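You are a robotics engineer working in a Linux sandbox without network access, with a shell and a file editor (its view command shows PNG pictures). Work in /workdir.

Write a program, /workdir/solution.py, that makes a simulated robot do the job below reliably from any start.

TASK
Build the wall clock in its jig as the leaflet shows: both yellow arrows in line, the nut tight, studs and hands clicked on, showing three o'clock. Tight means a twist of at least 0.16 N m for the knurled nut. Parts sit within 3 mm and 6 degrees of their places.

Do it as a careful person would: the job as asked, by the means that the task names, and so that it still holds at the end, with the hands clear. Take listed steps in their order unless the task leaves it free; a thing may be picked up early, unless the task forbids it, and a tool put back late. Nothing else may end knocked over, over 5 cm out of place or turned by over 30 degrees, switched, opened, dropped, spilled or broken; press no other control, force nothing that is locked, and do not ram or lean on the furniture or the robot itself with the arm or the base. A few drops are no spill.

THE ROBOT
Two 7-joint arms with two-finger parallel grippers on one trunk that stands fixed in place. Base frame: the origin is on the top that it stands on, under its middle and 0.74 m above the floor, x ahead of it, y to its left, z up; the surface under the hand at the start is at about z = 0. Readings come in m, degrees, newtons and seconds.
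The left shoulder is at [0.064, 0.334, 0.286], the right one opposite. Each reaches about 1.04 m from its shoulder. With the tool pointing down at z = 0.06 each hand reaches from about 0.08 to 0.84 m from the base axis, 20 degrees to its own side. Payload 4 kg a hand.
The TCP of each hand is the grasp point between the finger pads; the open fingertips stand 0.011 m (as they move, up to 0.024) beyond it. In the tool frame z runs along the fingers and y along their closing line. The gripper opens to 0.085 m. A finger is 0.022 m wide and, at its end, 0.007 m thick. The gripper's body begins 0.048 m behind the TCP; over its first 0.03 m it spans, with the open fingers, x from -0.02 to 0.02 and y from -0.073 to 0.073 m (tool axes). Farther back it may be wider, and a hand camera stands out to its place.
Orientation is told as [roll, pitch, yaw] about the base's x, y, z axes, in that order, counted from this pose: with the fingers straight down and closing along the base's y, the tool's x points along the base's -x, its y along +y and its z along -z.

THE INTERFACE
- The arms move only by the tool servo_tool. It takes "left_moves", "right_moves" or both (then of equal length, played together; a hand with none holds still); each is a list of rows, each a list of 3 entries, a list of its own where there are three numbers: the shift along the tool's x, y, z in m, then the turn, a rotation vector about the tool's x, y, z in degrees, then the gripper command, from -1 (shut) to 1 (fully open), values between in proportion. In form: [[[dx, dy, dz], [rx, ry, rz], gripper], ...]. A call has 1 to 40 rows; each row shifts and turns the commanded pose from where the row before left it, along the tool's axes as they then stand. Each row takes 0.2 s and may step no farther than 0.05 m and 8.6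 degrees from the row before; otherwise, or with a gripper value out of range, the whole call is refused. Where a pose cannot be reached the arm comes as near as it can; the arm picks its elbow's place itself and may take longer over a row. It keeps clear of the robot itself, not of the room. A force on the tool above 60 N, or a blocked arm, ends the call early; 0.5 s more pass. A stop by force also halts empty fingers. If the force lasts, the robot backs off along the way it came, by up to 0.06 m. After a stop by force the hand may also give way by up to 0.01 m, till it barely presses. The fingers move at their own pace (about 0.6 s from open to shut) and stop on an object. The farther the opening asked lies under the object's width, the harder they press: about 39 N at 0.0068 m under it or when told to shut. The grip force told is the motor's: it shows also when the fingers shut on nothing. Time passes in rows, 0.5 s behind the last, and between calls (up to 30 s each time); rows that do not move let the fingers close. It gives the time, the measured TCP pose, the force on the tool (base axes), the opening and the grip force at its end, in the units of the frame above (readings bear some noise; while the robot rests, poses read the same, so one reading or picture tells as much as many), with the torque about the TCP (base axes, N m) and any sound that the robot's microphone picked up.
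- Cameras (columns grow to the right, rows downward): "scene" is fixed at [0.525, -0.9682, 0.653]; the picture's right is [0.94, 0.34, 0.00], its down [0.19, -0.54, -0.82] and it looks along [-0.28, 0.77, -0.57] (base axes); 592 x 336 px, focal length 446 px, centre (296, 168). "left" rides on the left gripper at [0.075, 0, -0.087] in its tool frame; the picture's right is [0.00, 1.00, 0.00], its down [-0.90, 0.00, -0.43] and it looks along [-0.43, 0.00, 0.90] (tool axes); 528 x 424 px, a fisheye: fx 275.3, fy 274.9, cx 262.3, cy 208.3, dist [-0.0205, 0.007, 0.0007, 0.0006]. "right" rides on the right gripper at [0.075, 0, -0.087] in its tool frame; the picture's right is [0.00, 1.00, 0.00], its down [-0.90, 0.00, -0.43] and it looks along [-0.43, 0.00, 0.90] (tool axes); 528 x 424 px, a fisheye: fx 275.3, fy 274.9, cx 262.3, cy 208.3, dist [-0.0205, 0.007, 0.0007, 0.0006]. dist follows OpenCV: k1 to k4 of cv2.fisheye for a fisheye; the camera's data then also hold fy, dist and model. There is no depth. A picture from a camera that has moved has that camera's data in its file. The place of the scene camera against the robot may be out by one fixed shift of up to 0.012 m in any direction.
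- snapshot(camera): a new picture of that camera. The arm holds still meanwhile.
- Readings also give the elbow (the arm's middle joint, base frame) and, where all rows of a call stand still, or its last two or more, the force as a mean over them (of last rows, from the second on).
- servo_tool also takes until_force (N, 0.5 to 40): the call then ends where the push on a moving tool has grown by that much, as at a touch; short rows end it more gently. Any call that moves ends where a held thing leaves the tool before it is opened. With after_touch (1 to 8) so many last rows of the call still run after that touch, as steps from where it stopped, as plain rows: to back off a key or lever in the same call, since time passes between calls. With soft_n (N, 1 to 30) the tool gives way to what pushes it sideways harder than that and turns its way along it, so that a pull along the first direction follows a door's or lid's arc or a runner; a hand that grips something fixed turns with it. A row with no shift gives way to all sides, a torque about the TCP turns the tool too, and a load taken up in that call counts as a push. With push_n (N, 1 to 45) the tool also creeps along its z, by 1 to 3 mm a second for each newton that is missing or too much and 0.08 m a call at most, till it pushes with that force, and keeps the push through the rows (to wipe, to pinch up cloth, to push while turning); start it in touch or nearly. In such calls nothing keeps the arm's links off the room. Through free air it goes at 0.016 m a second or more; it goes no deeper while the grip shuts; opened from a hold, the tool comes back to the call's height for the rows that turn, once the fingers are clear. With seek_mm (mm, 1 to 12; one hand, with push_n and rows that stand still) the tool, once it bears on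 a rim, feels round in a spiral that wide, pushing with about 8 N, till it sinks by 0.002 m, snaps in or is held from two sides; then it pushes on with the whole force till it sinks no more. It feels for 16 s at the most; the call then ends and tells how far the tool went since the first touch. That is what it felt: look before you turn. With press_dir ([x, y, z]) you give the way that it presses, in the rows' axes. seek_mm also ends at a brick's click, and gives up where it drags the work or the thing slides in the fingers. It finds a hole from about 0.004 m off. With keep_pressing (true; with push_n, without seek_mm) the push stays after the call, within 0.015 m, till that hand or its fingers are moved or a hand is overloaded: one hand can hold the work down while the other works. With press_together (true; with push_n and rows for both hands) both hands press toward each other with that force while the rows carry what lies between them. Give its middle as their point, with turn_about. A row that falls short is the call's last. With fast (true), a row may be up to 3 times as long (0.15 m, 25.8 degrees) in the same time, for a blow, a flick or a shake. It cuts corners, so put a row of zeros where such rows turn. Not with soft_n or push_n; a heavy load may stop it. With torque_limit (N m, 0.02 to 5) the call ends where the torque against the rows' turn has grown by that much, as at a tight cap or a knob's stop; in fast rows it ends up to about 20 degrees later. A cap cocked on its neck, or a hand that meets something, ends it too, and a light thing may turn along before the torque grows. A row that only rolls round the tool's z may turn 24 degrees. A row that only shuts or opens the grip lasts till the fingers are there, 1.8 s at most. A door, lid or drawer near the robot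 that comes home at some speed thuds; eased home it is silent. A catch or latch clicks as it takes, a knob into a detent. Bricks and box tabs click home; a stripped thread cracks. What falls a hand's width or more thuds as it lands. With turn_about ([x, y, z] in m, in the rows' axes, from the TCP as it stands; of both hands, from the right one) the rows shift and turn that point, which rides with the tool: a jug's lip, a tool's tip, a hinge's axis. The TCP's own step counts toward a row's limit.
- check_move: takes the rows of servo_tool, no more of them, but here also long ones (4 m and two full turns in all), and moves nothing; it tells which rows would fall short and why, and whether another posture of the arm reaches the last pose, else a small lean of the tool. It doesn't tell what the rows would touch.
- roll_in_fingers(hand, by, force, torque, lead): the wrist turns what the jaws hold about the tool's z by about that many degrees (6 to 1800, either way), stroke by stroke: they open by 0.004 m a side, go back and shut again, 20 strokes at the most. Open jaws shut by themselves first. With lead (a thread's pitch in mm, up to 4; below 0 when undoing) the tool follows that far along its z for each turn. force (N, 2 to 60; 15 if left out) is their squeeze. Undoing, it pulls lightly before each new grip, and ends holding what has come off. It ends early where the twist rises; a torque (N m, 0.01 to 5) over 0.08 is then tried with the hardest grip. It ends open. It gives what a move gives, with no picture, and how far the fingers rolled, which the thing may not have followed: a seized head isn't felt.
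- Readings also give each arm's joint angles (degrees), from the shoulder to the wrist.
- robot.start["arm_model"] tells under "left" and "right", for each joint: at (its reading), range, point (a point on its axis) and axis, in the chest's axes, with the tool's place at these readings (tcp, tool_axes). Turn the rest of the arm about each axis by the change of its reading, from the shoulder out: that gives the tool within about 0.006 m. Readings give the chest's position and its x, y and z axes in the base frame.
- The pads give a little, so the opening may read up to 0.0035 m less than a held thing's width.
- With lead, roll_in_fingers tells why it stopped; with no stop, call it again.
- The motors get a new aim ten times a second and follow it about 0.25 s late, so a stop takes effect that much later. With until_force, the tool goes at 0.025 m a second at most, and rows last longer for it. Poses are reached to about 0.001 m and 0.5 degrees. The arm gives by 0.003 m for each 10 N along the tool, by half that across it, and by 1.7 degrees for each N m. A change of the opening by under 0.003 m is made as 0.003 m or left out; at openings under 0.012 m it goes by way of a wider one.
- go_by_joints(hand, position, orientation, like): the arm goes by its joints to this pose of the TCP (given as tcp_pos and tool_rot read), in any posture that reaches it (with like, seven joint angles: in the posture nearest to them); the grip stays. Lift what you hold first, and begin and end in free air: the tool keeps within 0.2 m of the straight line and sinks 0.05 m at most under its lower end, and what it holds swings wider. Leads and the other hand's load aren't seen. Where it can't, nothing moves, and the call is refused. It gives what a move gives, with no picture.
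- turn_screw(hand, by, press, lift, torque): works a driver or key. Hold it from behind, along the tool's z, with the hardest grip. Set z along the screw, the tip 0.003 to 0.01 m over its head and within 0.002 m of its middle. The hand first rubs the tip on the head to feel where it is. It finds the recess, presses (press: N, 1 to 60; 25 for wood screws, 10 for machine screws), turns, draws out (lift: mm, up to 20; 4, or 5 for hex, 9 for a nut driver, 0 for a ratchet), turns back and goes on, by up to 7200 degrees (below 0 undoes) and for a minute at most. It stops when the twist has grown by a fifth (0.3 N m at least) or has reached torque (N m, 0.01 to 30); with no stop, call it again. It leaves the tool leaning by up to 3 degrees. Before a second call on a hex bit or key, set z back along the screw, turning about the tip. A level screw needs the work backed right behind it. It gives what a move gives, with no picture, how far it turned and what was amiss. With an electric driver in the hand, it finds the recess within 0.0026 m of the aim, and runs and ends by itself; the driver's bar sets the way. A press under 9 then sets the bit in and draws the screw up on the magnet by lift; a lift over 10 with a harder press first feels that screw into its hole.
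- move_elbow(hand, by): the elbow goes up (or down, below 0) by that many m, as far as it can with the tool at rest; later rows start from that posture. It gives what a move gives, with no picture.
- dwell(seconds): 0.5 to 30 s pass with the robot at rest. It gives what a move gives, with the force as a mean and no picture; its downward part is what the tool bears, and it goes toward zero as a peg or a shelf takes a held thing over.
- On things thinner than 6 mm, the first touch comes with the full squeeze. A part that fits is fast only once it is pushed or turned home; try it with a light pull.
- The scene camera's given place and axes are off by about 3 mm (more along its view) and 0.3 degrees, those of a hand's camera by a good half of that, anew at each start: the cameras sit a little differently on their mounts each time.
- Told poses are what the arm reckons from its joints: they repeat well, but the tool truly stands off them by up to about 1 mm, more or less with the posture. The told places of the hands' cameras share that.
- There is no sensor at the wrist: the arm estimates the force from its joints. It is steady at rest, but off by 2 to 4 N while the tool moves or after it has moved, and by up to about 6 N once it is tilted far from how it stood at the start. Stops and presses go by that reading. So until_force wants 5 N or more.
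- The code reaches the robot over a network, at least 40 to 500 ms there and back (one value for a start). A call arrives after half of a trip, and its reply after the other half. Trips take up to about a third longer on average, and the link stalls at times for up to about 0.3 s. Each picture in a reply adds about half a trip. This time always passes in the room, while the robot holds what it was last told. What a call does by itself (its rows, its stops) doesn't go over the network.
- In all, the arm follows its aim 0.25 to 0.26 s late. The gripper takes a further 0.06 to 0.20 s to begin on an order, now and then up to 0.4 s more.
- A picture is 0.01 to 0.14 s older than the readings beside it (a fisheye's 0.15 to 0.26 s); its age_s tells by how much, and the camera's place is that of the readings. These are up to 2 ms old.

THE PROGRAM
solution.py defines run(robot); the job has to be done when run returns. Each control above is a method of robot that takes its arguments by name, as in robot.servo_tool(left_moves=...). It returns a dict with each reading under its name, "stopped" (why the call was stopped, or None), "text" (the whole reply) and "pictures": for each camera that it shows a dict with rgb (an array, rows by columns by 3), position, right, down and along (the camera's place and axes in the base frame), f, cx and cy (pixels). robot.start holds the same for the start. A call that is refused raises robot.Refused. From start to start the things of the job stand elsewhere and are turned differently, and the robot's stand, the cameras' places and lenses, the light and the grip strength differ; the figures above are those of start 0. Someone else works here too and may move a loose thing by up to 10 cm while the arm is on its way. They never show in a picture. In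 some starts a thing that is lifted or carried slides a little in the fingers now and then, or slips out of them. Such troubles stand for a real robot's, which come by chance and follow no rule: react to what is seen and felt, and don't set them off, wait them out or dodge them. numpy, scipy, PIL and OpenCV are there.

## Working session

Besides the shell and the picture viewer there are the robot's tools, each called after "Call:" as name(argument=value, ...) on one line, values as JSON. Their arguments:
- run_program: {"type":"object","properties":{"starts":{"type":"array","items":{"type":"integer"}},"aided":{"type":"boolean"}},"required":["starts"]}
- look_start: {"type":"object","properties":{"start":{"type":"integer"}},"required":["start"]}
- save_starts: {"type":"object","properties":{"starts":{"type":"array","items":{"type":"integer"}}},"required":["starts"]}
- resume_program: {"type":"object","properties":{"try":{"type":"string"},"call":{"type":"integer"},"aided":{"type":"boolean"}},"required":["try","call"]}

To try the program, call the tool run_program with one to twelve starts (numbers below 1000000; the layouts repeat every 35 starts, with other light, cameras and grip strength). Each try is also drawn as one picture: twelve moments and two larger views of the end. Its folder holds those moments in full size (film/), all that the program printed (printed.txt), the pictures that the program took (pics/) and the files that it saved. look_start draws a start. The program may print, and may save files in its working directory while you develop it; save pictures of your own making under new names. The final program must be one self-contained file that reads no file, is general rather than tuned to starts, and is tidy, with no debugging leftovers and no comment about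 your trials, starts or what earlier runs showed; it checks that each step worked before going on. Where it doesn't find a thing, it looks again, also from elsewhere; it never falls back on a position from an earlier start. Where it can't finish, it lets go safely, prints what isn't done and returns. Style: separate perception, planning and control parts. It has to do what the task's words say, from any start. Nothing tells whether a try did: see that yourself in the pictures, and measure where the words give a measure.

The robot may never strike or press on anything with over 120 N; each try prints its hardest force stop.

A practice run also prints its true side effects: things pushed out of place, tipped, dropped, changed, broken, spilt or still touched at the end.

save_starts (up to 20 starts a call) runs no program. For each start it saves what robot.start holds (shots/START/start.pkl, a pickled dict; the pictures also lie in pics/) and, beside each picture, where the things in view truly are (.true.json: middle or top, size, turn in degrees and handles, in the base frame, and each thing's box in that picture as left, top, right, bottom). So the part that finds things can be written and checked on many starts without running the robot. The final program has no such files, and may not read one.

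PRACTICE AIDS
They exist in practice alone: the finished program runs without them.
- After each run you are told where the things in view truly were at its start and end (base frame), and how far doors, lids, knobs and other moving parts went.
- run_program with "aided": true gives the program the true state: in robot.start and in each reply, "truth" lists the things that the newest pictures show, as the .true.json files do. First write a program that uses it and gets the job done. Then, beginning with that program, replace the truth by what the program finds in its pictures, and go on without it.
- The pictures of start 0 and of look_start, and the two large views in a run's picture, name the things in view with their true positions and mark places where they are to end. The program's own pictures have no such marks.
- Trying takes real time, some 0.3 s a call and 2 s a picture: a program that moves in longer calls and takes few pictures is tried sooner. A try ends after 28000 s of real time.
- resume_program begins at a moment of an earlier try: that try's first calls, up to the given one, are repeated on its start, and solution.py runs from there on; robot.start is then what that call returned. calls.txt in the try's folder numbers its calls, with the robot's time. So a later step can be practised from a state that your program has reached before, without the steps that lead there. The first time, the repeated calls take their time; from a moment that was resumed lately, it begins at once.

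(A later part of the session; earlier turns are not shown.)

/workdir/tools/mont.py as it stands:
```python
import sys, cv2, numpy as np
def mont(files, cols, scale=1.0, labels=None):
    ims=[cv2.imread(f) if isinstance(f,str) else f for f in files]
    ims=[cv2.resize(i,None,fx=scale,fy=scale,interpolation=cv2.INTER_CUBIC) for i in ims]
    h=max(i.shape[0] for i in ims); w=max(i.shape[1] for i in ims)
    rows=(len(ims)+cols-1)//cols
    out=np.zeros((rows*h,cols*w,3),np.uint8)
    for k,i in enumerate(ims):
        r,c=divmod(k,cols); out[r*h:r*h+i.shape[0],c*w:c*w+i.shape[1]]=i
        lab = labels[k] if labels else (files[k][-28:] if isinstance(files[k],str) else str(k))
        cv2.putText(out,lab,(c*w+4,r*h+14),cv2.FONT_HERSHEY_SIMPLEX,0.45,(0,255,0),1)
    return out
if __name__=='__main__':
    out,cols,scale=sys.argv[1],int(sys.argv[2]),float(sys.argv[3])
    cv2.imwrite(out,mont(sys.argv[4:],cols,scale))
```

```bash
cd /workdir; cat src/20_models.py; cat exp/dev.py exp/rec.py; cat tools/ev.sh tools/lg.sh; cat /tmp/b.py
```

```text
# ======================================================================================
# Models (sizes in mm; every shape has z up and x toward its arrow, hanger or tip)
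# ======================================================================================

POCKET_FLOOR, DISC_LEVEL, SHAFT_TOP = 40.0, 52.0, 91.0
MOVEMENT_HEIGHT = 16.0
DISC_RADIUS, DISC_THICKNESS = 90.0, 14.0
HOUR_RING, ARROW_RING = 74.0, 55.0
PEG_RING = [80.1 * direction(angle)[:2] for angle in range(0, 360, 60)]
HOUR_SPOTS = {hour: HOUR_RING * direction(-30.0 * hour) for hour in range(1, 13)}
RACK_SPOTS = [(x, y) for x in (-42, 0, 42) for y in (-63, -21, 21, 63)]
WASHER_PEGS = [(-40, 52), (-40, 0), (-40, -52)]
HAND_PEGS = [(3, 39), (45, 39)]

JIG = Shape([cylinder(90, (0, 5.2), sides=48), box((-51.5, 51.5), (-51.5, 51.5), (6, POCKET_FLOOR)),
             box((51, 124), (-19.7, 19.7), (0, 38.6)),
             *[box(x, y, (POCKET_FLOOR, 47)) for x, y in [
                 ((-34, -31), (-31, 31)), ((-31, 31), (-34, -31)), ((-31, 31), (31, 34)),
                 ((31, 34), (-31, -14)), ((31, 34), (14, 31))]],
             box((-11, 11), (89, 111), (0, 3)), box((-11, 11), (-111, -89), (0, 3)),
             cylinder(5, (3, 6), (0, 100), sides=12), cylinder(5, (3, 6), (0, -100), sides=12),
             *[cylinder(5.75, (6, 52), spot, sides=16) for spot in PEG_RING]],
            marks=[([(98.9, -13.8), (120.8, 0), (98.9, 13.8)], 39.3, 1),
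                   ([(95.3, -18), (123.3, -18), (123.3, 18), (95.3, 18)], 39.1, 1)], spacing=3)
TRAY = Shape([box((-65, 65), (-75, 75), (0, 8)), box((-8, 58), (-2, 6), (8, 18)),
              *[cylinder(8, (8, 18), spot, sides=16) for spot in WASHER_PEGS],
              *[cylinder(4, (18, 24), spot, sides=12) for spot in WASHER_PEGS],
              *[cylinder(5, (8, 18), spot, sides=12) for spot in HAND_PEGS]], spacing=3)
RACK = Shape([box((-57, 57), (-78, 78), (0, 12))], holes=RACK_SPOTS, spacing=3)
PEDESTAL = Shape([cylinder(60, (0, 50))], spacing=10)
LEAFLET = Shape([box((0, 1), (-202.5, 202.5), (22, 312))], spacing=8)
LEAFLET_LEAN = 30.0

# Room that the arms keep out of: the table, the leaflet's stand, and all behind it or far beside it.
TABLE = Shape([box((-2000, 2000), (-2000, 2000), (-100, 0))], spacing=5000)
LEAFLET_STAND = Shape([box((-3, 200), (-210, 210), (18, 320))], spacing=5000)
SURROUNDINGS = Shape([box((222, 900), (-2000, 2000), (0, 2000)), box((-2000, 2000), (735, 1500), (0, 2000))],
                     spacing=5000)
UNSEEN = Shape([box((200, 2000), (-2000, 2000), (0, 300))], spacing=5000)

MOVEMENT = Shape([Prism([(27.8, -26.3), (27.8, 26.3), (26.3, 27.8), (-26.3, 27.8), (-27.8, 26.3), (-27.8, -26.3),
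                         (-26.3, -27.8), (26.3, -27.8)], 1.2, 15.2), box((28, 46), (-10, 10), (3, 4.5)),
                  cylinder(5, (MOVEMENT_HEIGHT, 35), sides=16), cylinder(3.1, (35, 43.5), sides=12),
                  cylinder(1.4, (43.5, 51), sides=8)])
SHAFT = Shape(MOVEMENT.solids[2:], spacing=0.7)
DISC = Shape([cylinder(DISC_RADIUS, (0, DISC_THICKNESS), sides=72)], holes=[spot[:2] for spot in HOUR_SPOTS.values()],
             spacing=1.3)
RUBBER_WASHER = Shape([cylinder(13, (0, 2))], marks=[(circle(5.5)[::-1], 2, 1)])
STEEL_WASHER = Shape([cylinder(11.4, (0, 1.6))], marks=[(circle(5.3)[::-1], 1.6, 1)])
NUT = Shape([cylinder(11.7, (0, 7))], marks=[(circle(4.8)[::-1], 7, 1)], creases=0.0)


def stud(radius, height, creases, tone=None):
    return Shape([cylinder(radius, (0, height), tone=tone), cylinder(2.9, (-5, 0), tone="one", sides=12),
                  cylinder(1.9, (-6.5, -5), tone="one", sides=8)], spacing=1, creases=creases)


def clock_hand(length, shoulder, half_width):
    blade = [(5, -3.1), (shoulder, -half_width), (length, 0), (shoulder, half_width), (5, 3.1)]
    return Shape([cylinder(7, (0, 7), tone="one"), Prism(blade, 0, 1.5, "one")])


GOLD_STUD = stud(8.7, 8.5, 0.0)
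WHITE_STUD = stud(5.9, 9.0, 0.4, "one")
HOUR_HAND = clock_hand(47, 33, 5.6)
MINUTE_HAND = clock_hand(66, 46, 4.1)


def ramp(value, nil, full):
    return np.clip((value - nil) / (full - nil), 0.0, 1.0)


def whiteness(colour):
    return colour.min(-1)


def redness(colour):
    return 0.4 * (colour[..., 0] - colour[..., 1])


def is_grey(colour):
    return ramp(colour.max(-1) - colour.min(-1), 0.58, 0.40)


def is_brass(colour):
    return ramp(colour @ [-1.0, 2.0, -1.0], 0.25, 0.45) * ramp(colour @ [1.0, -1.0, 0.0], -0.2, 0.0)


def is_red(colour):
    return ramp(colour @ [1.0, -1.0, 0.0], 0.55, 0.85) * ramp(colour @ [0.0, 1.0, -1.0], -0.4, -0.1)


class Finish(typing.NamedTuple):
    """How a surface looks. Of a colour (log of r, g, b), the tint rises toward it and the hue is 1 on it."""
    tint: typing.Callable = None
    hue: typing.Callable = None


PLAIN, METAL, WHITE = Finish(), Finish(None, is_grey), Finish(whiteness, is_grey)
BRASS, RED = Finish(None, is_brass), Finish(redness, is_red)


class Kind:
    """A sort of part; least_score is how well pictures must bear it out."""

    def __init__(self, name, shape, count, finish, least_score, spins=False, two_sided=False):
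        self.name, self.shape, self.count, self.finish, self.least_score = name, shape, count, finish, least_score
        self.spins, self.two_sided = spins, two_sided
        self.middle = (shape.low + np.minimum(shape.high, [1.0, 1.0, MOVEMENT_HEIGHT * MM])) / 2
        self.radius = float(np.linalg.norm(shape.vertices() - self.middle, axis=1).max())
        self.feet = np.vstack([shape.points, shape.points * [0.6, 0.6, 1.0]])

    def is_steady(self, rotation):
        """Whether a part can lie like this without leaning on anything."""
        on_rim_and_pin = self.shape is GOLD_STUD and abs(angle_between(rotation[:, 2], Z) - 45) < 1
        return np.abs(rotation[2]).max() > 0.9999 or abs(rotation[2, 2]) < 0.01 or on_rim_and_pin

    def turn_between(self, pose, other):
        """The angle between two poses, as far as it shows on such a part."""
        angle = angle_between(pose.axis, other.axis) if self.spins else pose.gap(other)[1]
        return min(angle, 180.0 - angle) if self.two_sided else angle


MOVEMENT_KIND = Kind("movement", MOVEMENT, 1, PLAIN, 0.38)
DISC_KIND = Kind("disc", DISC, 1, PLAIN, 0.55)
RUBBER_KIND = Kind("rubber washer", RUBBER_WASHER, 1, RED, 0.42, spins=True, two_sided=True)
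STEEL_KIND = Kind("steel washer", STEEL_WASHER, 1, METAL, 0.48, spins=True, two_sided=True)
NUT_KIND = Kind("knurled nut", NUT, 1, BRASS, 0.33, spins=True, two_sided=True)
GOLD_KIND = Kind("gold stud", GOLD_STUD, 4, BRASS, 0.38, spins=True)
WHITE_KIND = Kind("white stud", WHITE_STUD, 8, WHITE, 0.36, spins=True)
HOUR_KIND = Kind("hour hand", HOUR_HAND, 1, WHITE, 0.48)
MINUTE_KIND = Kind("minute hand", MINUTE_HAND, 1, WHITE, 0.5)
STUD_KINDS, HAND_KINDS, WASHER_KINDS = [GOLD_KIND, WHITE_KIND], [MINUTE_KIND, HOUR_KIND], [RUBBER_KIND, STEEL_KIND]
SMALL_KINDS = [MOVEMENT_KIND, *HAND_KINDS, NUT_KIND, *WASHER_KINDS, *STUD_KINDS]

# The robot's hand, in its tool frame.
DOWN = np.diag([-1.0, 1.0, -1.0])
FULL_OPENING = 0.085
PAD_HALF_WIDTH = 0.011
MOUNT = Pose([0.075, 0, -0.0873], orthonormal(np.array([[0, 1, 0], [-0.903, 0, -0.4297], [-0.4297, 0, 0.903]]).T))
FISHEYE_FIELD = 1.02
CLEAR_EDGE = 0.15


def fingertip(opening):
    """How far the fingertips stand beyond the TCP."""
    return float(np.interp(opening / MM, [0, 12, 20, 30, 45, 60, 72, 85], [23.8, 24.1, 24.0, 23.3, 21.5, 18.8, 15.4, 10.9])) * MM


def finger_solids(opening, inner=0.0, outer=0.0):
    """Pads and knuckles; the pads are grown toward each other and sideways by so many mm."""
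    gap, tip = opening / 2 / MM, fingertip(opening) / MM
    solids = []
    for side in (-1, 1):
        for half_width, (near, far), z in [(11 + outer, (-inner, 7.5 + outer), (tip - 37.5, tip)),
                                           (16 + outer, (0, 18 + outer), (tip - 45, tip - 35)),
                                           (20 + outer, (-8, 32 + outer), (tip - 62, tip - 45))]:
            solids.append(box((-half_width, half_width), sorted([side * (gap + near), side * (gap + far)]), z))
    return solids


def palm_solids(opening, margin=0.0):
    half_span = max(66.0, opening / 2 / MM + 32)
    blocks = [((-20, 20), (-half_span, half_span), (-100, fingertip(opening) / MM - 62)),
              ((-32, 32), (-40, 40), (-100, -70)), ((-42, 42), (-43, 43), (-170, -100)),
              ((40, 102), (-22, 22), (-122, -80)), ((-62, -35), (-28, 28), (-122, -85)),
              ((40, 86), (-46, 46), (-168, -138))]
    return [box(*[(low - margin, high + margin) for low, high in block]) for block in blocks]


def hand_outline(opening):
    """What of the own hand hides things from its camera."""
    palm = box((-22, 22), (-75, 75), (-100, fingertip(opening) / MM - 62))
    return Shape([*finger_solids(opening, 0.8, 1.0), palm], spacing=50)


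def upright(points, radius):
    """A round bar between two points (m), as a shape with its pose."""
    low, high = np.array(points, float)
    length = np.linalg.norm(high - low) / MM
    return Shape([cylinder(radius, (0, length), sides=12)], spacing=500), Pose(low, shortest_turn(Z, high - low))


# What stands on the table as part of the robot's trunk: the mast and the arms' feet.
TRUNK = [(Shape([cylinder(49, (0, 42), sides=16), cylinder(28, (42, 90), sides=8),
                 box((-122, 72), (-32, 32), (88, 127))], spacing=500), Pose()),
         upright([(0.02, 0, 0.11), (-0.1, 0, 0.6)], 24),
         upright([(0.06, 0.33, 0), (0.06, 0.33, 0.2)], 49), upright([(0.06, -0.33, 0), (0.06, -0.33, 0.2)], 49)]
_job_run = run
def things_true(rec):
    t = rec.last_truth or []
    return t.get('things', t) if isinstance(t, dict) else t
def jl(scene, p): return np.round(scene.jig.local(p) * 1000, 1)
def desc(scene, part): return f"{part.kind.name}@{jl(scene, part.pose.p)} tilt {part.pose.tilt:.0f} yaw {wrap((heading(part.pose.axis) if part.kind.spins else part.pose.yaw) - scene.jig.yaw):.1f} tr {part.trust:.2f}"
def state_of(job):
    sc = job.scene; P = lambda p: (p.p, p.R); names = {id(v): k for k, v in globals().items() if isinstance(v, (Shape, Kind))}
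    return dict(jig=P(sc.jig), leaflet=P(sc.room[1][1]), fixtures=[(names[id(s)], P(p)) for s, p in sc.fixtures],
                loose=[(names[id(p.kind)], P(p.pose), p.trust, p.measured) for p in sc.loose], built=[(names[id(p.kind)], P(p.pose)) for p in sc.built],
                mounts=[P(a.mount) for a in (job.crew.left, job.crew.right)], todo=len(job.todo), active=job.crew.active.hand,
                parked=[a.hand for a in job.crew.parked], joints=[a.joints for a in (job.crew.left, job.crew.right)], call=job.crew.rig.robot.n)
def trace(cls, name, before=None, after=None):
    f = getattr(cls, name)
    def g(*a, **k):
        if before: say(before(*a, **k))
        t = time.process_time(); r = f(*a, **k)
        if after: say(after(r, *a, **k), f'cpu {time.process_time() - t:.1f}')
        return r
    setattr(cls, name, g)
JOB = []
def _ckpt(job, seat):
    pickle.dump(state_of(job), open(f'state{job.crew.rig.robot.n:04d}.pkl', 'wb'))
    return f"== {seat.name} t={job.crew.rig.readings['time_s']:.0f} call {job.crew.rig.robot.n}"
trace(Job, '_install', _ckpt)
trace(Handler, 'carry_out', lambda s, t: f"> move {desc(s.scene, t.part)} -> {t.goal.name if isinstance(t.goal, Seat) else 'rest ' + str(t.goal.tilt)} {t.arm.hand} cost {t.cost:.1f} slant {t.grasp.slant:.0f} spare {t.grasp.spare * 1000:.1f} w {t.grasp.grip.width * 1000:.1f}")
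trace(Handler, 'finish', lambda s, seat, part: f"> finish {desc(s.scene, part)}")
trace(Scene, 'confirm', None, lambda r, s, part, v: f"> confirm {v.name} {r} {desc(s, part)}")
trace(Scene, 'refit_clock', None, lambda r, s, v, *a: f"> refit {v.name} {r} {desc(s, s.base)}")
trace(Scene, 'find_on_seat', None, lambda r, s, k, seat, v: f"> onseat {v.name} {k.name} score {r.score:.2f} off {np.round(seat.local(r.pose.p) * 1000, 1)} yaw {wrap(r.pose.yaw - seat.yaw):.1f}")
trace(Scene, 'take_stock', None, lambda r, s, vs, place, rad: f"> stock {[v.name for v in vs]} at {jl(s, place)}: " + '; '.join(desc(s, p) for p in s.loose if apart(p.middle, place) < rad + 0.02))
trace(Finder, '_search', lambda s, kind, place, spared: f"> search {kind.name} missing {s.scene.missing(kind)} spared {spared}")
trace(Finder, 'take_inventory', None, lambda r, s: '> inventory ' + ' '.join(f"{k.name}:{len(s.scene.lying(k))}" for k in SMALL_KINDS + [DISC_KIND]) + f" fixtures {len(s.scene.fixtures)}")
trace(DiscCarrier, '_see', None, lambda r, s, guess: f"> disc seen {jl(s.scene, r.p)} yaw {wrap(r.yaw - s.scene.jig.yaw):.1f} tilt {r.tilt:.1f} guess {jl(s.scene, guess.p)}")
_ml = measure_load
def measure_load(view, load):
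    f = _ml(view, load); say(f"> load {view.name} {load.kind.name} score {f.score:.2f} shift {np.round((f.pose.p - load.pose.p) * 1000, 1)} turn {np.round(turn_vector(f.pose.R @ load.pose.R.T), 1)}"); return f
_init = Job.__init__
def _job_init(s, robot): _init(s, robot); JOB.append(s)
Job.__init__ = _job_init
def print(*a):
    say('!!', *a, f"(call {JOB[0].crew.rig.robot.n})")
def run(robot):
    rec = Rec(robot)
    try: _job_run(rec)
    except Exception: say('!! CRASH', traceback.format_exc())
    job = JOB[0]; say('!! END', job.crew.rig.readings['time_s'], 'cpu', time.process_time())
    try: job.crew.look_at(job.scene.jig.p + Z * 0.095, (0.2, 0.24))
    except Exception as e: say('no last look', e)
import pickle, time, os, traceback
np.set_printoptions(suppress=True, linewidth=200, precision=2)
LOG = open('log.txt', 'w')
def say(*a):
    LOG.write(' '.join(map(str, a)) + '\n'); LOG.flush()
class Rec:
    def __init__(s, robot):
        s.r = robot; s.Refused = robot.Refused; s.n = 0; s.start = dict(robot.start); s.truth = {}; s.last_truth = None
    def __getattr__(s, name):
        def f(**kw):
            try: rep = getattr(s.r, name)(**kw)
            except s.r.Refused as e: say('  REFUSED', name, e); raise
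            s.n += 1
            if name == 'snapshot': s.last_truth = rep.get('truth')
            hands = [h for h in ('left', 'right') if h + '_moves' in kw or kw.get('hand') == h]
            opt = {k: v for k, v in kw.items() if 'moves' not in k and k not in ('position', 'orientation', 'like', 'hand')}
            say(f"  #{s.n} {name} {opt} t={rep.get('time_s')}", *[f"{h[0]} n={len(kw.get(h+'_moves',[]))} p={np.array(rep[h+'_tcp_pos'])*1000} r={rep[h+'_tool_rot']} F={rep[h+'_wrist_force']} w={rep[h+'_width']} q={np.round(rep[h+'_joint angles']).astype(int)}" for h in hands], rep['stopped'] or '')
            extra = [l for l in rep['text'].split('\n') if not l.startswith(('left_', 'right_', 'time_s', 'chest', 'truth')) and 'joints allow' not in l]
            if name != 'snapshot' and extra: say('     TEXT', ' | '.join(extra)[:500])
            return rep
        return f
_look = Arm.look
def look(self):
    v = _look(self); rec = self.rig.robot; pic = dict(self.rig.readings['pictures'][self.hand])
    pic['png'] = cv2.imencode('.png', np.asarray(pic.pop('rgb'), np.uint8))[1]
    v.name = f'v{rec.n:04d}'
    pickle.dump(dict(pic=pic, tool=(v.tool.p, v.tool.R), cam=(v.camera.p, v.camera.R), opening=v.opening, truth=rec.last_truth, hand=self.hand), open(v.name + '.pkl', 'wb'))
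    return v
Arm.look = look
#!/bin/bash
# ev.sh run [from-line-pattern] [n] [width]: events without the raw calls
grep -v '^ ' /workdir/runs/$1/log.txt | sed -E 's/ cpu [0-9.]+$//; s/ +/ /g; s/\[ /[/g' | awk -v p="${2:-.}" '$0~p{on=1} on' | head -${3:-60} | cut -c1-${4:-190}
#!/bin/bash
# lg.sh run [from-call]: short log
awk -v from="${2:-0}" '/^  #/{split($1,a,"#"); on=(a[2]+0>=from)} on||from==0{print}' /workdir/runs/$1/log.txt | grep -v 'snapshot' | sed -E "s/(left|right) joints allow a turn about the tool's z of: \[[^]]*\]( \| )?//g; s/ q=\[[^]]*\]//g; s/stopped in row ([0-9]+) \((left|right) hand\): the force on the tool changed by as much as was asked; the commanded pose now lies on the row's line, as far along as the tool got/STOP\1/g; s/servo_tool //; s/ +/ /g" | grep -v -E '^ TEXT ?(STOP[0-9]*)?$' | cut -c1-${3:-330}
exec(open('/workdir/tools/cases.py').read())
import re
r='023_start9'
cr=crew_of(r,222); a=cr.right; t=time.time(); q=a.chain.tucked(0,0)
for goal in (next(a.chain.postures(Pose([0.17,-0.145,0.07],tool_down(70,28)))),next(a.chain.postures(Pose([0.3,0.2,0.1],tool_down(70,0))))):
    legs=cr.mover(a).route(a.joints,goal); print(None if legs is None else [np.round(l.p*1000) if isinstance(l,Pose) else np.round(l) for l in legs],time.time()-t)
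cr=crew_of(r,124); sc=cr.scene; p=sc.lying(MOVEMENT_KIND)[0]
for g in [leaflet_steps(sc)[0]]+ways_to_rest(sc,p)[:1]: why(cr,p,g,n=4)
for r in R23:
    for l in open(f'runs/{r}/log.txt'):
        if l.startswith('> confirm') and int(l.split()[2][1:])<490:
            n=l.split()[2]; v=recview(r,n); sc=state(r,int(n[1:])); m=re.search(r'(True|False) (.*)@\[(.*?)\] tilt (\d+) yaw (\S+)',l); k=[k for k in SMALL_KINDS if k.name==m[2]][0]
            yaw=float(m[5])+sc.jig.yaw; pose=Pose(sc.jig.apply(np.array(m[3].split(),float)*MM),turn(Z,yaw)@turn(Y,float(m[4])))
            S=[]; J=CloseLook.judge; CloseLook.judge=lambda s,*a:(S.append(J(s,*a)),S[-1])[1]
            o=[]
            for off in (0,0.02,-0.025): S.clear(); sc.confirm(Part(k,pose.shifted(v.tool.R[:,1]*off)),v); o.append(round(max(f.score for f in S),2))
            CloseLook.judge=J; print(r[9:],n,k.name[:6],m[1][0],*o,end=' | ')
```

```bash
cd /workdir; cat src/60_kinematics.py; cat tools/dev.py tools/cases.py | cut -c1-260
```

```text
# ======================================================================================
# Planning: kinematics, clearance and routes
# ======================================================================================

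JOINT_MARGIN = 3.0
SWING_TO_MAST = 112.0
CRUISE_HEIGHTS = (0.15, 0.25, 0.36)
SIGHT = np.array([-np.sin(np.radians(13.0)), 0.0, np.cos(np.radians(13.0))])


def tool_down(camera_side, lean=0.0):
    """The tool's axes with the fingers down, leaning toward the side on which the camera rides."""
    return turn(Z, camera_side + 180.0) @ DOWN @ turn(Y, lean)


def viewpoint(target, distance, axes):
    """The tool's pose from which its camera sees a target clear of the fingers."""
    return Pose(target - axes @ (MOUNT.p + distance * SIGHT), axes)


class Chain:
    """The joints of one arm (degrees), from the shoulder to the wrist."""

    def __init__(self, start, hand):
        model = start["arm_model"][hand]
        chest = Pose(start["chest position"], orthonormal(np.array(start["chest axes"], float).T))
        self.limits = np.array(model["range"], float)
        self.limits[0, 1] = min(self.limits[0, 1], SWING_TO_MAST)
        self._anchor(chest @ Pose(model["tcp"], orthonormal(np.array(model["tool_axes"], float).T)),
                     chest.apply(model["point"]), unit(np.array(model["axis"], float) @ chest.R.T))
        self._anchor(*self.forward(-np.array(model["at"], float)))
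        self.shoulder = np.r_[self.points[0, :2], self.points[1, 2]]
        self.upper, self.lower = np.diff(self.points[1::2, 2])
        self.wrist_to_tool = self.tool.p[2] - self.points[5, 2]
        self.senses = np.sign(self.axes.sum(1))

    def _anchor(self, tool, points, axes):
        self.tool, self.points, self.axes = tool, points, axes
        self.spin = np.cross(np.eye(3)[None], axes[:, None])
        self.spin_twice = self.spin @ self.spin

    def forward(self, joints):
        """The tool's pose, a point on each joint's axis, and these axes."""
        angles = np.radians(joints)[:, None, None]
        steps = np.eye(3) + np.sin(angles) * self.spin + (1 - np.cos(angles)) * self.spin_twice
        rotation, shift = np.eye(3), np.zeros(3)
        points, axes = np.empty((7, 3)), np.empty((7, 3))
        for i, step in enumerate(steps):
            points[i], axes[i] = rotation @ self.points[i] + shift, rotation @ self.axes[i]
            rotation = rotation @ step
            shift = points[i] - rotation @ self.points[i]
        return Pose(shift, rotation) @ self.tool, points, axes

    def margin(self, joints):
        return float(np.minimum(joints - self.limits[:, 0], self.limits[:, 1] - joints).min())

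    def track(self, joints, goal):
        """The joints that reach a near goal with the least motion, as the arm does it; else None."""
        for _ in range(12):
            tool, points, axes = self.forward(joints)
            swing = goal.R @ tool.R.T
            error = np.r_[goal.p - tool.p, 0.15 * (swing - swing.T)[(2, 0, 1), (1, 2, 0)]]
            if np.linalg.norm(error) < 0.3 * MM:
                return joints if self.margin(joints) >= JOINT_MARGIN else None
            jacobian = np.vstack([np.cross(axes, tool.p - points).T, 0.3 * axes.T])
            step = np.degrees(jacobian.T @ np.linalg.solve(jacobian @ jacobian.T + 1e-5 * np.eye(6), error))
            joints = joints + step * min(1.0, 15.0 / np.abs(step).max())
        return None

    def follow(self, joints, goals):
        """The postures along straight tool moves through the goals; None if the arm can't follow."""
        trail, here = [], self.forward(joints)[0]
        for goal in goals:
            distance, angle = here.gap(goal)
            count = int(max(distance / 0.025, angle / 10.0)) + 1
            for share in np.arange(1, count + 1) / count:
                before, joints = joints, self.track(joints, here.toward(goal, share))
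                if joints is None or np.abs(joints - before).max() > 25.0:
                    return None
                trail.append(joints)
            here = goal
        return trail

    def _rough_postures(self, goal, swivel):
        reach = goal.p - goal.axis * self.wrist_to_tool - self.shoulder
        cosine = (reach @ reach - self.upper ** 2 - self.lower ** 2) / (2 * self.upper * self.lower)
        if abs(cosine) >= 1.0:
            return
        elbow = np.degrees(np.arccos(cosine))
        folded = turn(Z, swivel) @ (self.upper * Z + self.lower * turn(Y, elbow) @ Z)
        ahead = reach[0] ** 2 + reach[1] ** 2 - folded[1] ** 2
        if ahead <= 0.0:
            return
        lean = np.degrees(np.arctan2(np.sqrt(ahead), reach[2]) - np.arctan2(folded[0], folded[2]))
        base = wrap(heading(reach) - heading([np.sqrt(ahead), folded[1]]))
        forearm = turn(Z, base) @ turn(Y, lean) @ turn(Z, swivel) @ turn(Y, elbow)
        wrist = forearm.T @ goal.R @ self.tool.R.T
        bend = angle_between(wrist[:, 2], Z)
        for sense in (1.0, -1.0):
            roll = heading(sense * wrist[:, 2])
            spin = heading((turn(Y, -sense * bend) @ turn(Z, -roll) @ wrist)[:, 0])
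            yield np.array([base, lean, swivel, elbow, roll, sense * bend, spin]) * self.senses

    def strain(self, joints):
        """How awkward a posture is: twisted limbs and joints near their stops."""
        room = np.minimum(joints - self.limits[:, 0], self.limits[:, 1] - joints)
        return float((joints[2] / 60) ** 2 + (joints[4] / 130) ** 2 + (np.maximum(0.0, 1 - room / 20) ** 2).sum() * 2)

    def effort(self, joints, posture):
        """What it costs to go from one posture into another."""
        return self.strain(posture) + float(np.abs(posture - joints).max()) / 150.0

    def postures(self, goal, swivels=(0, 25, -25, 50, -50, 75, -75)):
        """Postures that put the tool at the goal, the easiest first."""
        rough = [joints for swivel in swivels for joints in self._rough_postures(goal, swivel)
                 if self.margin(joints) > 0.0]
        for joints in sorted(rough, key=self.strain):
            exact = self.track(joints, goal)
            if exact is not None:
                yield exact

    @staticmethod
    def tucked(base, spin):
        """A posture with the hand high and drawn in."""
        return np.array([base, -25.0, 0.0, 68.0, 0.0, 108.0, np.clip(spin, -160.0, 160.0)])

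    def limbs(self, joints):
        """The tool's pose and points along the middle of the arm's links."""
        tool, points, _ = self.forward(joints)
        corners = np.array([points[1], points[3], points[5], tool.p - tool.axis * 0.19])
        shares = np.linspace(0.0, 1.0, 9)[1:, None, None]
        return tool, (corners[:-1] + (corners[1:] - corners[:-1]) * shares).reshape(-1, 3)

    def bodies(self, joints, radius=56):
        """The arm as an obstacle."""
        tool, points, _ = self.forward(joints)
        corners = [points[1], points[3], points[5], tool.p - tool.axis * 0.15]
        return [*(upright(pair, radius) for pair in zip(corners, corners[1:])), (hand_bulk(), tool)]


@functools.lru_cache(maxsize=None)
def hand_bulk():
    return Shape(finger_solids(FULL_OPENING, 42, 10) + palm_solids(FULL_OPENING, 15), spacing=500)


@functools.lru_cache(maxsize=None)
def _hand_probes(opening_mm, margin, closing):
    opening = opening_mm * MM
    fingers = [solid.skin(3 if solid.high > 0 else 8) for solid in finger_solids(opening, closing, margin)]
    return np.vstack(fingers + [solid.skin(14) for solid in palm_solids(opening, margin + 3)])


def hand_probes(opening, margin, closing=0.0):
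    """Points on the hand's surface (tool frame), grown by a margin, with the pads swept inward by closing (mm)."""
    return _hand_probes(round(opening / MM), margin, closing)


def touches(points, bodies, radius=0.0):
    """Whether any point comes within the radius of any body (shape, pose)."""
    middle = points.mean(0)
    spread = np.linalg.norm(points - middle, axis=1).max() + radius
    for shape, pose in bodies:
        centre = pose.local(middle)
        if (centre < shape.low - spread).any() or (centre > shape.high + spread).any():
            continue
        local = pose.local(points)
        near = local[((local > shape.low - radius) & (local < shape.high + radius)).all(1)]
        if len(near) and shape.distance(near).min() < radius:
            return True
    return False


class Mover:
    """An arm with its hand and load among obstacles."""

    LINK_RADIUS, LINK_MARGIN = 0.054, 0.008
    TRAVEL_MARGIN = 0.008
    STRIDE = np.array([3.0, 3.0, 4.0, 4.0, 8.0, 8.0, 10.0])

    def __init__(self, chain, bodies, probes):
        self.chain, self.bodies, self.probes = chain, bodies, probes
        self.column = upright([chain.shoulder - Z * 0.09, chain.shoulder + Z * 0.06], 75)

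    def hand_fits(self, tool, margin=0.0, probes=None):
        return not touches(tool.apply(self.probes if probes is None else probes), [*self.bodies, self.column], margin)

    def links_fit(self, joints, margin=LINK_MARGIN):
        return not touches(self.chain.limbs(joints)[1], self.bodies, self.LINK_RADIUS + margin)

    def fits(self, joints):
        return self.links_fit(joints) and self.hand_fits(self.chain.forward(joints)[0], self.TRAVEL_MARGIN)

    def can_go_on(self, joints, onward, margin=LINK_MARGIN):
        trail = self.chain.follow(joints, onward)
        return trail is not None and all(self.links_fit(posture, margin) for posture in [joints, *trail])

    def posture_for(self, goal, onward=()):
        """A free posture at the goal from which the tool can move on through further poses."""
        for joints in itertools.islice(self.chain.postures(goal), 6):
            if self.can_go_on(joints, onward):
                return joints
        return None

    def _sweep(self, joints, target):
        """The legs and postures of a move by joints, cut up so that the tool keeps near its line."""
        count = int(np.abs(target - joints).max() / 5.0) + 2
        trail = list(np.linspace(joints, target, count + 1))
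        places = np.array([self.chain.forward(posture)[0].p for posture in trail])
        stray = np.linalg.norm(places - np.linspace(places[0], places[-1], len(places)), axis=1).max()
        if stray < 0.15 and places[:, 2].min() > min(places[0, 2], places[-1, 2]) - 0.035:
            return [target], trail[1:]
        (first_legs, first), (last_legs, last) = (self._sweep(*ends) for ends in (
            (joints, trail[count // 2]), (trail[count // 2], target)))
        return first_legs + last_legs, first + last

    def _trace(self, joints, stops):
        """Checks a way through poses (straight moves) and postures (moves by joints)."""
        legs, trail = [], [joints]
        for stop in stops:
            if isinstance(stop, Pose):
                new_legs, part = [stop], self.chain.follow(trail[-1], [stop])
            else:
                new_legs, part = self._sweep(trail[-1], stop)
            if part is None:
                return None, None
            legs, trail = legs + new_legs, trail + part
        return legs, trail

    def _is_clear(self, joints, ends, extra=0.0):
        """Whether a posture on a route is clear of everything, with room to spare away from the route's ends."""
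        tool = self.chain.forward(joints)[0]
        room = min(self.TRAVEL_MARGIN + extra, np.linalg.norm(ends - tool.p, axis=1).min() / 8)
        return self.links_fit(joints, extra) and self.hand_fits(tool, room)

    def _strides(self, joints, target, ends):
        """The postures on the direct way of the joints to a target, as far as it is clear."""
        steps = np.linspace(joints, target, int(np.abs((target - joints) / self.STRIDE).max()) + 2)[1:]
        return list(itertools.takewhile(lambda step: self._is_clear(step, ends, 0.002), steps))

    def _explore(self, start, goal, ends, chance):
        """Postures that link two others, found by growing a tree of clear moves from each; None if they don't meet."""
        anchors = np.array([start, goal, *(self.chain.tucked(end[0], end[6]) for end in (start, goal))])
        low, high = (self.chain.limits + [JOINT_MARGIN, -JOINT_MARGIN]).T
        trees = [[[start]], [[goal]]]

        def grow(tree, target):
            path = min(tree, key=lambda path: np.linalg.norm((path[-1] - target) / self.STRIDE))
            steps = self._strides(path[-1], target, ends)
            tree += [path + [step] for step in steps[::-3]]
            return path + steps[-1:]

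        def linked(first, second):
            return any(np.allclose(step, second) for step in self._strides(first, second, ends)[-1:])

        for round_ in range(200):
            target = chance.dirichlet([0.5] * 4) @ anchors + chance.normal(0, 30, 7)
            first = grow(trees[round_ % 2], np.clip(target, low, high))
            second = grow(trees[1 - round_ % 2], first[-1])
            if np.allclose(first[-1], second[-1]):
                path, kept = (first + second[-2::-1])[::-1 if round_ % 2 else 1], [0]
                while kept[-1] < len(path) - 1:
                    shortcuts = (i for i in range(len(path) - 1, kept[-1], -1) if linked(path[kept[-1]], path[i]))
                    kept.append(next(shortcuts, kept[-1] + 1))
                return [path[i] for i in kept[1:]]
        return None

    def route(self, joints, posture, onward=(), exact=False):
        """Legs (poses for straight moves, postures for moves by joints) to a posture's pose, or None.

        Unless exact, the arm may arrive in another posture that serves as well.
        """
        here, goal = self.chain.forward(joints)[0], self.chain.forward(posture)[0]
        ends = np.array([here.p, goal.p])

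        def above(pose, height):
            return pose.raised(max(0.0, height - pose.p[2]))

        def climbs(start, pose):
            trails = [self.chain.follow(start, [above(pose, height)]) for height in (0.0, *CRUISE_HEIGHTS)]
            return [(self.chain.forward(trail[-1])[0], trail[-1]) for trail in trails
                    if trail and all(self._is_clear(step, ends) for step in trail[1:])]

        def ways():
            for height in () if exact else (0.0, *CRUISE_HEIGHTS[:2]):
                yield [above(here, height), above(goal, height), goal]
            pairs = sorted(itertools.product(climbs(joints, here), climbs(posture, goal)),
                           key=lambda pair: pair[0][0].p[2] + pair[1][0].p[2])
            tucked = [self.chain.tucked(end[0], end[6]) for end in (joints, posture)]
            for via, ((rise, _), (_, fall)) in itertools.product(([], tucked[1:], tucked[:1], tucked), pairs):
                yield [rise, *via, fall, goal]
            chance = np.random.default_rng(0)
            for (rise, risen), (_, fall) in pairs[:1] + pairs[-2:]:
                via = self._explore(risen, fall, ends, chance)
                if via:
                    yield [rise, *via, goal]

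        for stops in ways():
            legs, trail = self._trace(joints, stops)
            if (trail and self.chain.strain(trail[-1]) < self.chain.strain(posture) + 0.5
                    and self.can_go_on(trail[-1], onward, 0.002) and all(self._is_clear(step, ends) for step in trail[2:])):
                return legs
        return None
import glob, pickle, sys, json, time
for f in sorted(glob.glob('/workdir/src/[1-6]*.py')): exec(compile(open(f).read(),f,'exec'))
sys.path.insert(0,'/workdir/tools')
from mont import mont
np.set_printoptions(suppress=True,linewidth=160)
def load(run,name): return pickle.load(open(f'/workdir/runs/{run}/{name}.pkl','rb'))
def start(s): return pickle.load(open(f'/workdir/shots/{s}/start.pkl','rb'))
M0=Pose(MOUNT.p+np.array([-0.72,-0.41,-0.6])*MM, MOUNT.R@turn([0.27,-0.146,-0.04],0.31).T)
def oldview(run,name,mount=None):
    d=load(run,name); h=d['cam']
    T=Pose(d[h+'_tcp_pos'],Rotation.from_euler('xyz',d[h+'_tool_rot'],degrees=True).as_matrix()@DOWN)
    v=View(d['pic'],T@(mount or M0),T,d[h+'_width']); v.raw=d['pic']['rgb']; return v
def show(view,items=(),ctr=None,n=40,k=6,gamma=0.8,edges=True):
    """crop round 3D point ctr with outlines of (shape,pose)"""
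    im=(getattr(view,'raw',None)/255. if hasattr(view,'raw') else view.rgb)[...,::-1]
    im=(255*np.clip(im/max(0.4,np.percentile(im,99.5)),0,1)**gamma).astype(np.uint8)
    if ctr is None: x0=y0=0
    else:
        u=view.project(np.asarray(ctr,float)); x0,y0=int(np.clip(u[0],0,im.shape[1]))-n,int(np.clip(u[1],0,im.shape[0]))-n
        im=cv2.copyMakeBorder(im,n,n,n,n,0)[y0+n:y0+3*n,x0+n:x0+3*n]
    im=cv2.resize(im,None,fx=k,fy=k,interpolation=cv2.INTER_CUBIC)
    for it in items:
        e=Edges(view,it[0],it[1],1.5,tint=it[2] if len(it)>2 else None)
        if len(e.points)==0: continue
        for p,a in zip(e.pixels,e.agreement()):
            q=(p-(x0,y0)+0.5)*k-0.5
            cv2.circle(im,(int(round(q[0])),int(round(q[1]))),1 if k>=2 else 0,(0,255,0) if a>0.4 else (255,0,255),-1)
    return im
def tri(views,pix):
    A=np.zeros((3,3)); b=np.zeros(3)
    for v,u in zip(views,pix):
        d=v.ray(np.array(u,float)); M=np.eye(3)-np.outer(d,d); A+=M; b+=M@v.camera.p
    return np.linalg.solve(A,b)
def measure(make,x0,views,sig=None,reaches=(4,3,2,1.5,1.5,1.5),tint=None):
    """make(x)->list of (shape,pose); fits parameters x by edges (sample counts must not change for small steps)"""
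    x=np.array(x0,float); sig=np.full(len(x),3.0) if sig is None else np.array(sig,float)
    for reach in reaches:
        H=np.diag(sig**-2.0); g=-(x-x0)/sig**2; base=make(x); alt=[make(x+np.eye(len(x))[i]*1e-4) for i in range(len(x))]
        for j,(sh,po) in enumerate(base):
            W=po.apply(sh.points); dW=np.array([(a[j][1].apply(a[j][0].points)-W)/1e-4 if len(a[j][0].points)==len(W) else W*0 for a in alt])
            for v in views:
                e=Edges(v,sh,po,reach,[b for i,b in enumerate(base) if i!=j],tint)
                if not len(e.points): continue
                idx=np.argmin(((e.points[:,None]-W[None])**2).sum(-1),1)
                J=np.einsum('pnk,nk->np',dW[:,idx],e.gradient); w=e.weights(0.6*reach)
                H+=J.T@(J*w[:,None]); g+=J.T@(w*e.offsets)
        x+=np.linalg.solve(H,g)
    return x
def labview(run,name):
    d=load(run,name); v=View(d['pic'],Pose(*d['cam']),Pose(*d['tool']),d['opening']); v.raw=d['pic']['rgb']; return v
def recview(run,name):
    d=load(run,name); pic=dict(d['pic']); pic['rgb']=cv2.imdecode(pic.pop('png'),-1)
    v=View(pic,Pose(*d['cam']),Pose(*d['tool']),d['opening']); v.raw=pic['rgb']; v.truth=d['truth']; v.name=name; v.hand=d['hand']; return v
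def state(run,call=None):
    fs=sorted(glob.glob(f'/workdir/runs/{run}/state*.pkl'))
    if call is not None: fs=[f for f in fs if int(f[-8:-4])<=call] or fs[:1]
    d=pickle.load(open(fs[-1],'rb')); G=globals(); sc=Scene(); sc.furnish(Pose(*d['jig']),Pose(*d['leaflet']))
    sc.fixtures=[(G[n],Pose(*p)) for n,p in d['fixtures']]; sc.loose=[Part(G[n],Pose(*p),t,m) for n,p,t,m in d['loose']]; sc.built=[Part(G[n],Pose(*p)) for n,p in d['built']]
    sc.saved=d; return sc
def tr(view,name=''):
    t=view.truth or []; t=t.get('things',t) if isinstance(t,dict) else t
    return [x for x in t if name in x['name']]
def grid(ims,cols,path='/workdir/v/a.png'):
    h=max(i.shape[0] for i in ims); w=max(i.shape[1] for i in ims); rows=(len(ims)+cols-1)//cols; out=np.zeros((rows*h,cols*w,3),np.uint8)
    for n,i in enumerate(ims): out[n//cols*h:n//cols*h+i.shape[0],n%cols*w:n%cols*w+i.shape[1]]=i
    cv2.imwrite(path,out)
def label(im,t): cv2.putText(im,t,(4,14),0,0.45,(0,255,255),1); return im
TN={'clock movement':MOVEMENT_KIND,'rubber washer':RUBBER_KIND,'steel washer':STEEL_KIND,'knurled nut':NUT_KIND,'gold hour stud':GOLD_KIND,'white hour stud':WHITE_KIND,'hour hand':HOUR_KIND,'minute hand':MINUTE_KIND}
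def stocks(run):
    import re; out=[]
    for l in open(f'/workdir/runs/{run}/log.txt'):
        m=re.match(r"> stock (\[.*?\]) at \[(.*?)\]",l)
        if m: out.append((eval(m[1]),np.array(m[2].split(),float)*MM))
    return out
def crew_of(run,call):
    """a Crew standing as it did at the checkpoint before a call (for planning only)"""
    G=globals()
    if 'Crew' not in G:
        for f in sorted(glob.glob('/workdir/src/[7-9]*.py')): exec(compile(open(f).read(),f,'exec'),G)
    sc=state(run,call); st=dict(start(int(run.split('start')[1])%35))
    class R: start=st
    cr=Crew(Rig(R),sc)
    import re; qs=dict(zip('lr',sc.saved['joints']))
    for l in open(f'/workdir/runs/{run}/log.txt'):
        m=re.match(r'  #(\d+) ',l)
        if m and sc.saved['call']<int(m[1])<=call:
            for h,w,q in re.findall(r' ([lr]) n=\d+ .*?w=([\d.]+) q=\[(.*?)\]',l): qs[h]=np.array(q.split(),float); cr.rig.readings[{'l':'left','r':'right'}[h]+'_width']=float(w)
    for a,q,m in zip((cr.left,cr.right),qs.values(),sc.saved['mounts']):
        T=a.chain.forward(q)[0]; a.mount=Pose(*m)
        cr.rig.readings.update({a.hand+'_joint angles':q,a.hand+'_tcp_pos':T.p,a.hand+'_tool_rot':Rotation.from_matrix(T.R@DOWN).as_euler('xyz',degrees=True)})
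        if a.hand in sc.saved['parked']: cr.parked.add(a)
        if a.hand==sc.saved['active']: cr.active=a
    return cr
def who(points,bodies,radius=0):
    names={id(v):k for k,v in globals().items() if isinstance(v,Shape)}
    return [names.get(id(b[0]),n) for n,b in enumerate(bodies) if touches(points,[b],radius)]
def why(cr,part,goal,spare=0.006,n=8):
    pl=GraspPlanner(cr); part.pose=tidy_pose(part.kind,part.pose); gs=sorted(pl._grasps(part,goal,spare),key=lambda g:g[0]); print(len(gs),'grasps')
    for arm in cr.arms():
        m=cr.planner(arm,but=part); res=collections.Counter()
        for c,g in gs:
            T=part.pose@g.tool; hit=set().union(*[who(p.apply(g.probes),m.bodies+[m.column]) for p in (T,backed(T,.02),backed(T,.045),T.raised(LIFT))])
            if hit: res['hand '+str(hit)]+=1; continue
            qs=list(arm.chain.postures(backed(T,STAND_OFF)))
            if not qs: res['no posture']+=1; continue
            q=m.posture_for(backed(T,STAND_OFF),[T,T.raised(LIFT)])
            if q is None: res['links '+str(who(arm.chain.limbs(qs[0])[1],m.bodies,m.LINK_RADIUS+.008))]+=1; continue
            res['ok' if any(pl.landings(m,goal,g,q)) else 'no landing']+=1
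        print(arm.hand,res.most_common(n),'bodies',len(m.bodies))
def escape(cr,arm,q=None):
    m=cr.mover(arm); q=arm.joints if q is None else q; T,l=arm.chain.limbs(q)
    print(arm.hand,np.round(q),'at',np.round(T.p*1000),'lean %.0f'%angle_between(T.axis,-Z),'links',who(l,m.bodies,m.LINK_RADIUS),who(l,m.bodies,m.LINK_RADIUS+.008),'hand',who(T.apply(m.probes),m.bodies+[m.column]),who(T.apply(m.probes),m.bodies+[m.column],0.0
    for h in (0.02,0.05,0.1,0.2,0.3):
        t=arm.chain.follow(q,[T.raised(h)])
        if t is None: print('   up',h,'no follow'); break
        T2,l2=arm.chain.limbs(t[-1]); print('   up',h,who(l2,m.bodies,m.LINK_RADIUS),who(T2.apply(m.probes),m.bodies+[m.column],0.008))
exec(open('/workdir/tools/dev.py').read())
import os
def cases(runs,names,per=3):
    """(run, view names, truth, other truths) for close pairs that show a part"""
    out=[]
    for r in runs:
        fn=f'/tmp/cases_{r}.pkl'
        if not os.path.exists(fn):
            cs=[]; sc=state(r,0)
            for ns,pl in stocks(r):
                ds=[load(r,n) for n in ns]; pl=sc.jig.apply(pl); T=ds[0]['truth'] or []; T=T.get('things',T) if isinstance(T,dict) else T
                cs+=[(r,ns,t) for t in T if t['name'] in TN and apart(np.array(t['centre']),pl)<0.055 and t['centre'][2]<0.05]
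            pickle.dump(cs,open(fn,'wb'))
        seen={}
        for c in pickle.load(open(fn,'rb')):
            k=(c[2]['name'],tuple(c[2]['centre']))
            if TN[c[2]['name']].name in names and seen.setdefault(k,0)<per: seen[k]+=1; out.append(c)
    return out
def evaluate(cs,verbose=True):
    bad=0; errs=[]; scs=[]
    for r,ns,t in cs:
        kind=TN[t['name']]; sc=state(r,0); vs=[recview(r,n) for n in ns]; c=np.array(t['centre'])
        if not all(v.shows(c[None]+unit(v.camera.p-c)*0.016,sc.screens())[0] for v in vs): continue
        look=CloseLook(vs,sc.supports()); m=vs[0].at_height(vs[0].project(c),0.012)+[0.001,-0.001,0]
        rough=Pose.level(np.zeros(3),0 if kind.spins else t['yaw']+90); rough=rough.shifted(m-rough.apply(kind.middle))
        f=look.recognise(kind,rough); p=sc.settled(kind,f.pose); e=(p.apply(kind.middle)-c)*1000
        dt=abs(p.tilt-t['tilt']); dt=min(dt,abs(180-p.tilt-t['tilt'])) if kind.two_sided else dt
        wrong=dt>8 or np.abs(e[:2]).max()>2 or abs(e[2])>2; bad+=wrong; errs.append(e); scs.append(f.score)
        if wrong and verbose: print('  ',r,ns[0],kind.name,'true',t['tilt'],t['foot_top_z'],'got %.0f'%p.tilt,np.round(e,1),'%.2f'%f.score)
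    print('cases',len(errs),'bad',bad,'median err',np.round(np.median(np.abs(errs),0),2),'scores',np.round(np.percentile(scs,[0,10,50]),2),flush=True)
R23=['023_start2','023_start0','023_start9','023_start7']
```

```bash
cd /workdir; sed -i 's/for goal in (next(a.chain.postures(Pose(\[0.17,-0.145,0.07\],tool_down(70,28)))),next(a.chain.postures(Pose(\[0.3,0.2,0.1\],tool_down(70,0))))):/for goal in [next(a.chain.postures(Pose(p,tool_down(70,0))),None) for p in ([0.25,-0.145,0.07],[0.3,0.2,0.12],[0.4,-0.1,0.07])]:\n    if goal is None: print("none"); continue/' /tmp/b.py; OMP_NUM_THREADS=1 python3 /tmp/b.py 2>&1 | cut -c1-2500; sed -n 1,173p src/30_camera.py | grep -n 'def \|class '
```

```text
[array([  5., 238.,  81.]), array([ 91.,  48., -45.,  75.,  59.,  90.,  39.]), array([ 44.,  22.,  -0., 138.,   0.,  20.,  26.]), array([ 250., -145.,   70.])] 0.6222949028015137
[array([  5., 238.,  81.]), array([ 91.,  48., -45.,  74.,  59.,  90.,  38.]), array([ 87.,  42., -30.,  76.,  46.,  85.,  15.]), array([ 82.,  19., -40.,  78.,  34.,  86.,  12.]), array([ 67.,  23., -11.,  66.,   3.,  61.,   3.]), array([66., 46., -0., 72.,  0., 62.,  4.]), array([300., 200., 120.])] 1.308971643447876
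[array([  5., 238.,  81.]), array([ 91.,  48., -45.,  75.,  59.,  90.,  40.]), array([ 34.,  33.,  -0., 112.,   0.,  35.,  36.]), array([ 400., -100.,   70.])] 1.9611928462982178
28 grasps
right [('hand {5}', 26), ('ok', 2)] bodies 33
left [('hand {33, 5}', 26), ('hand {33}', 2)] bodies 33
92 grasps
right [('hand {5}', 64), ("hand {'JIG'}", 12), ('ok', 4), ("hand {'TABLE', 5}", 4)] bodies 33
left [('hand {33, 5}', 59), ("hand {'JIG'}", 10), ('hand {5}', 5), ('hand {33}', 3)] bodies 33
2 v0161 gold s T 0.37 0.0 0.0 | 2 v0180 white  T 0.45 0.0 0.01 | 2 v0199 moveme T 0.66 0.08 0.1 | 2 v0215 moveme T 0.64 0.06 0.05 | 2 v0236 rubber T 0.69 0.01 0.0 | 2 v0324 steel  T 0.82 0.0 0.0 | 2 v0343 knurle T 0.58 0.0 0.0 | 2 v0394 gold s T 0.65 0.0 0.0 | 2 v0409 gold s T 0.6 0.0 0.0 | 2 v0425 gold s T 0.56 0.0 0.0 | 2 v0446 gold s T 0.74 0.0 0.0 | 2 v0461 gold s T 0.56 0.0 0.0 | 2 v0477 gold s T 0.51 0.0 0.0 | 0 v0166 white  F 0.08 0.0 0.05 | 0 v0181 moveme T 0.68 0.11 0.1 | 0 v0198 rubber T 0.64 0.01 0.0 | 9 v0134 white  F 0.43 0.01 0.05 | 9 v0145 white  F 0.32 0.02 0.1 | 9 v0165 white  F 0.37 0.0 0.06 | 9 v0176 white  F 0.36 0.01 0.13 | 9 v0198 white  F 0.27 0.0 0.04 | 9 v0218 white  T 0.65 0.21 0.0 | 7 v0194 white  T 0.68 0.0 0.0 | 7 v0213 white  T 0.63 0.0 0.0 | 7 v0236 moveme T 0.72 0.06 0.04 | 7 v0253 rubber T 0.66 0.0 0.0 | 
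7:class View:
10:    def __init__(self, picture, camera=None, tool=None, opening=None):
21:    def _stretch(self, angle):
24:    def project(self, points):
32:    def ray(self, pixels):
42:    def at_height(self, pixels, height):
46:    def pixel_size(self, point):
50:    def frames(self, pixels, border=4):
56:    def shows(self, points, screens=()):
63:    def sample(self, pixels, image=None):
72:class Edges:
75:    def __init__(self, view, shape, pose, reach, screens=(), tint=None):
90:    def _search(self, along, reach, tint):
111:    def weights(self, tolerance):
114:    def rows(self, centre):
118:    def agreement(self):
123:class Fit:
126:    def __init__(self, pose, score, length=0.0):
130:def fit_outline(shape, guess, views, shift=(5, 5, 0.5), swing=(0.1, 0.1, 10), axes=None,
154:def fit_mount(views, shape, pose):
```

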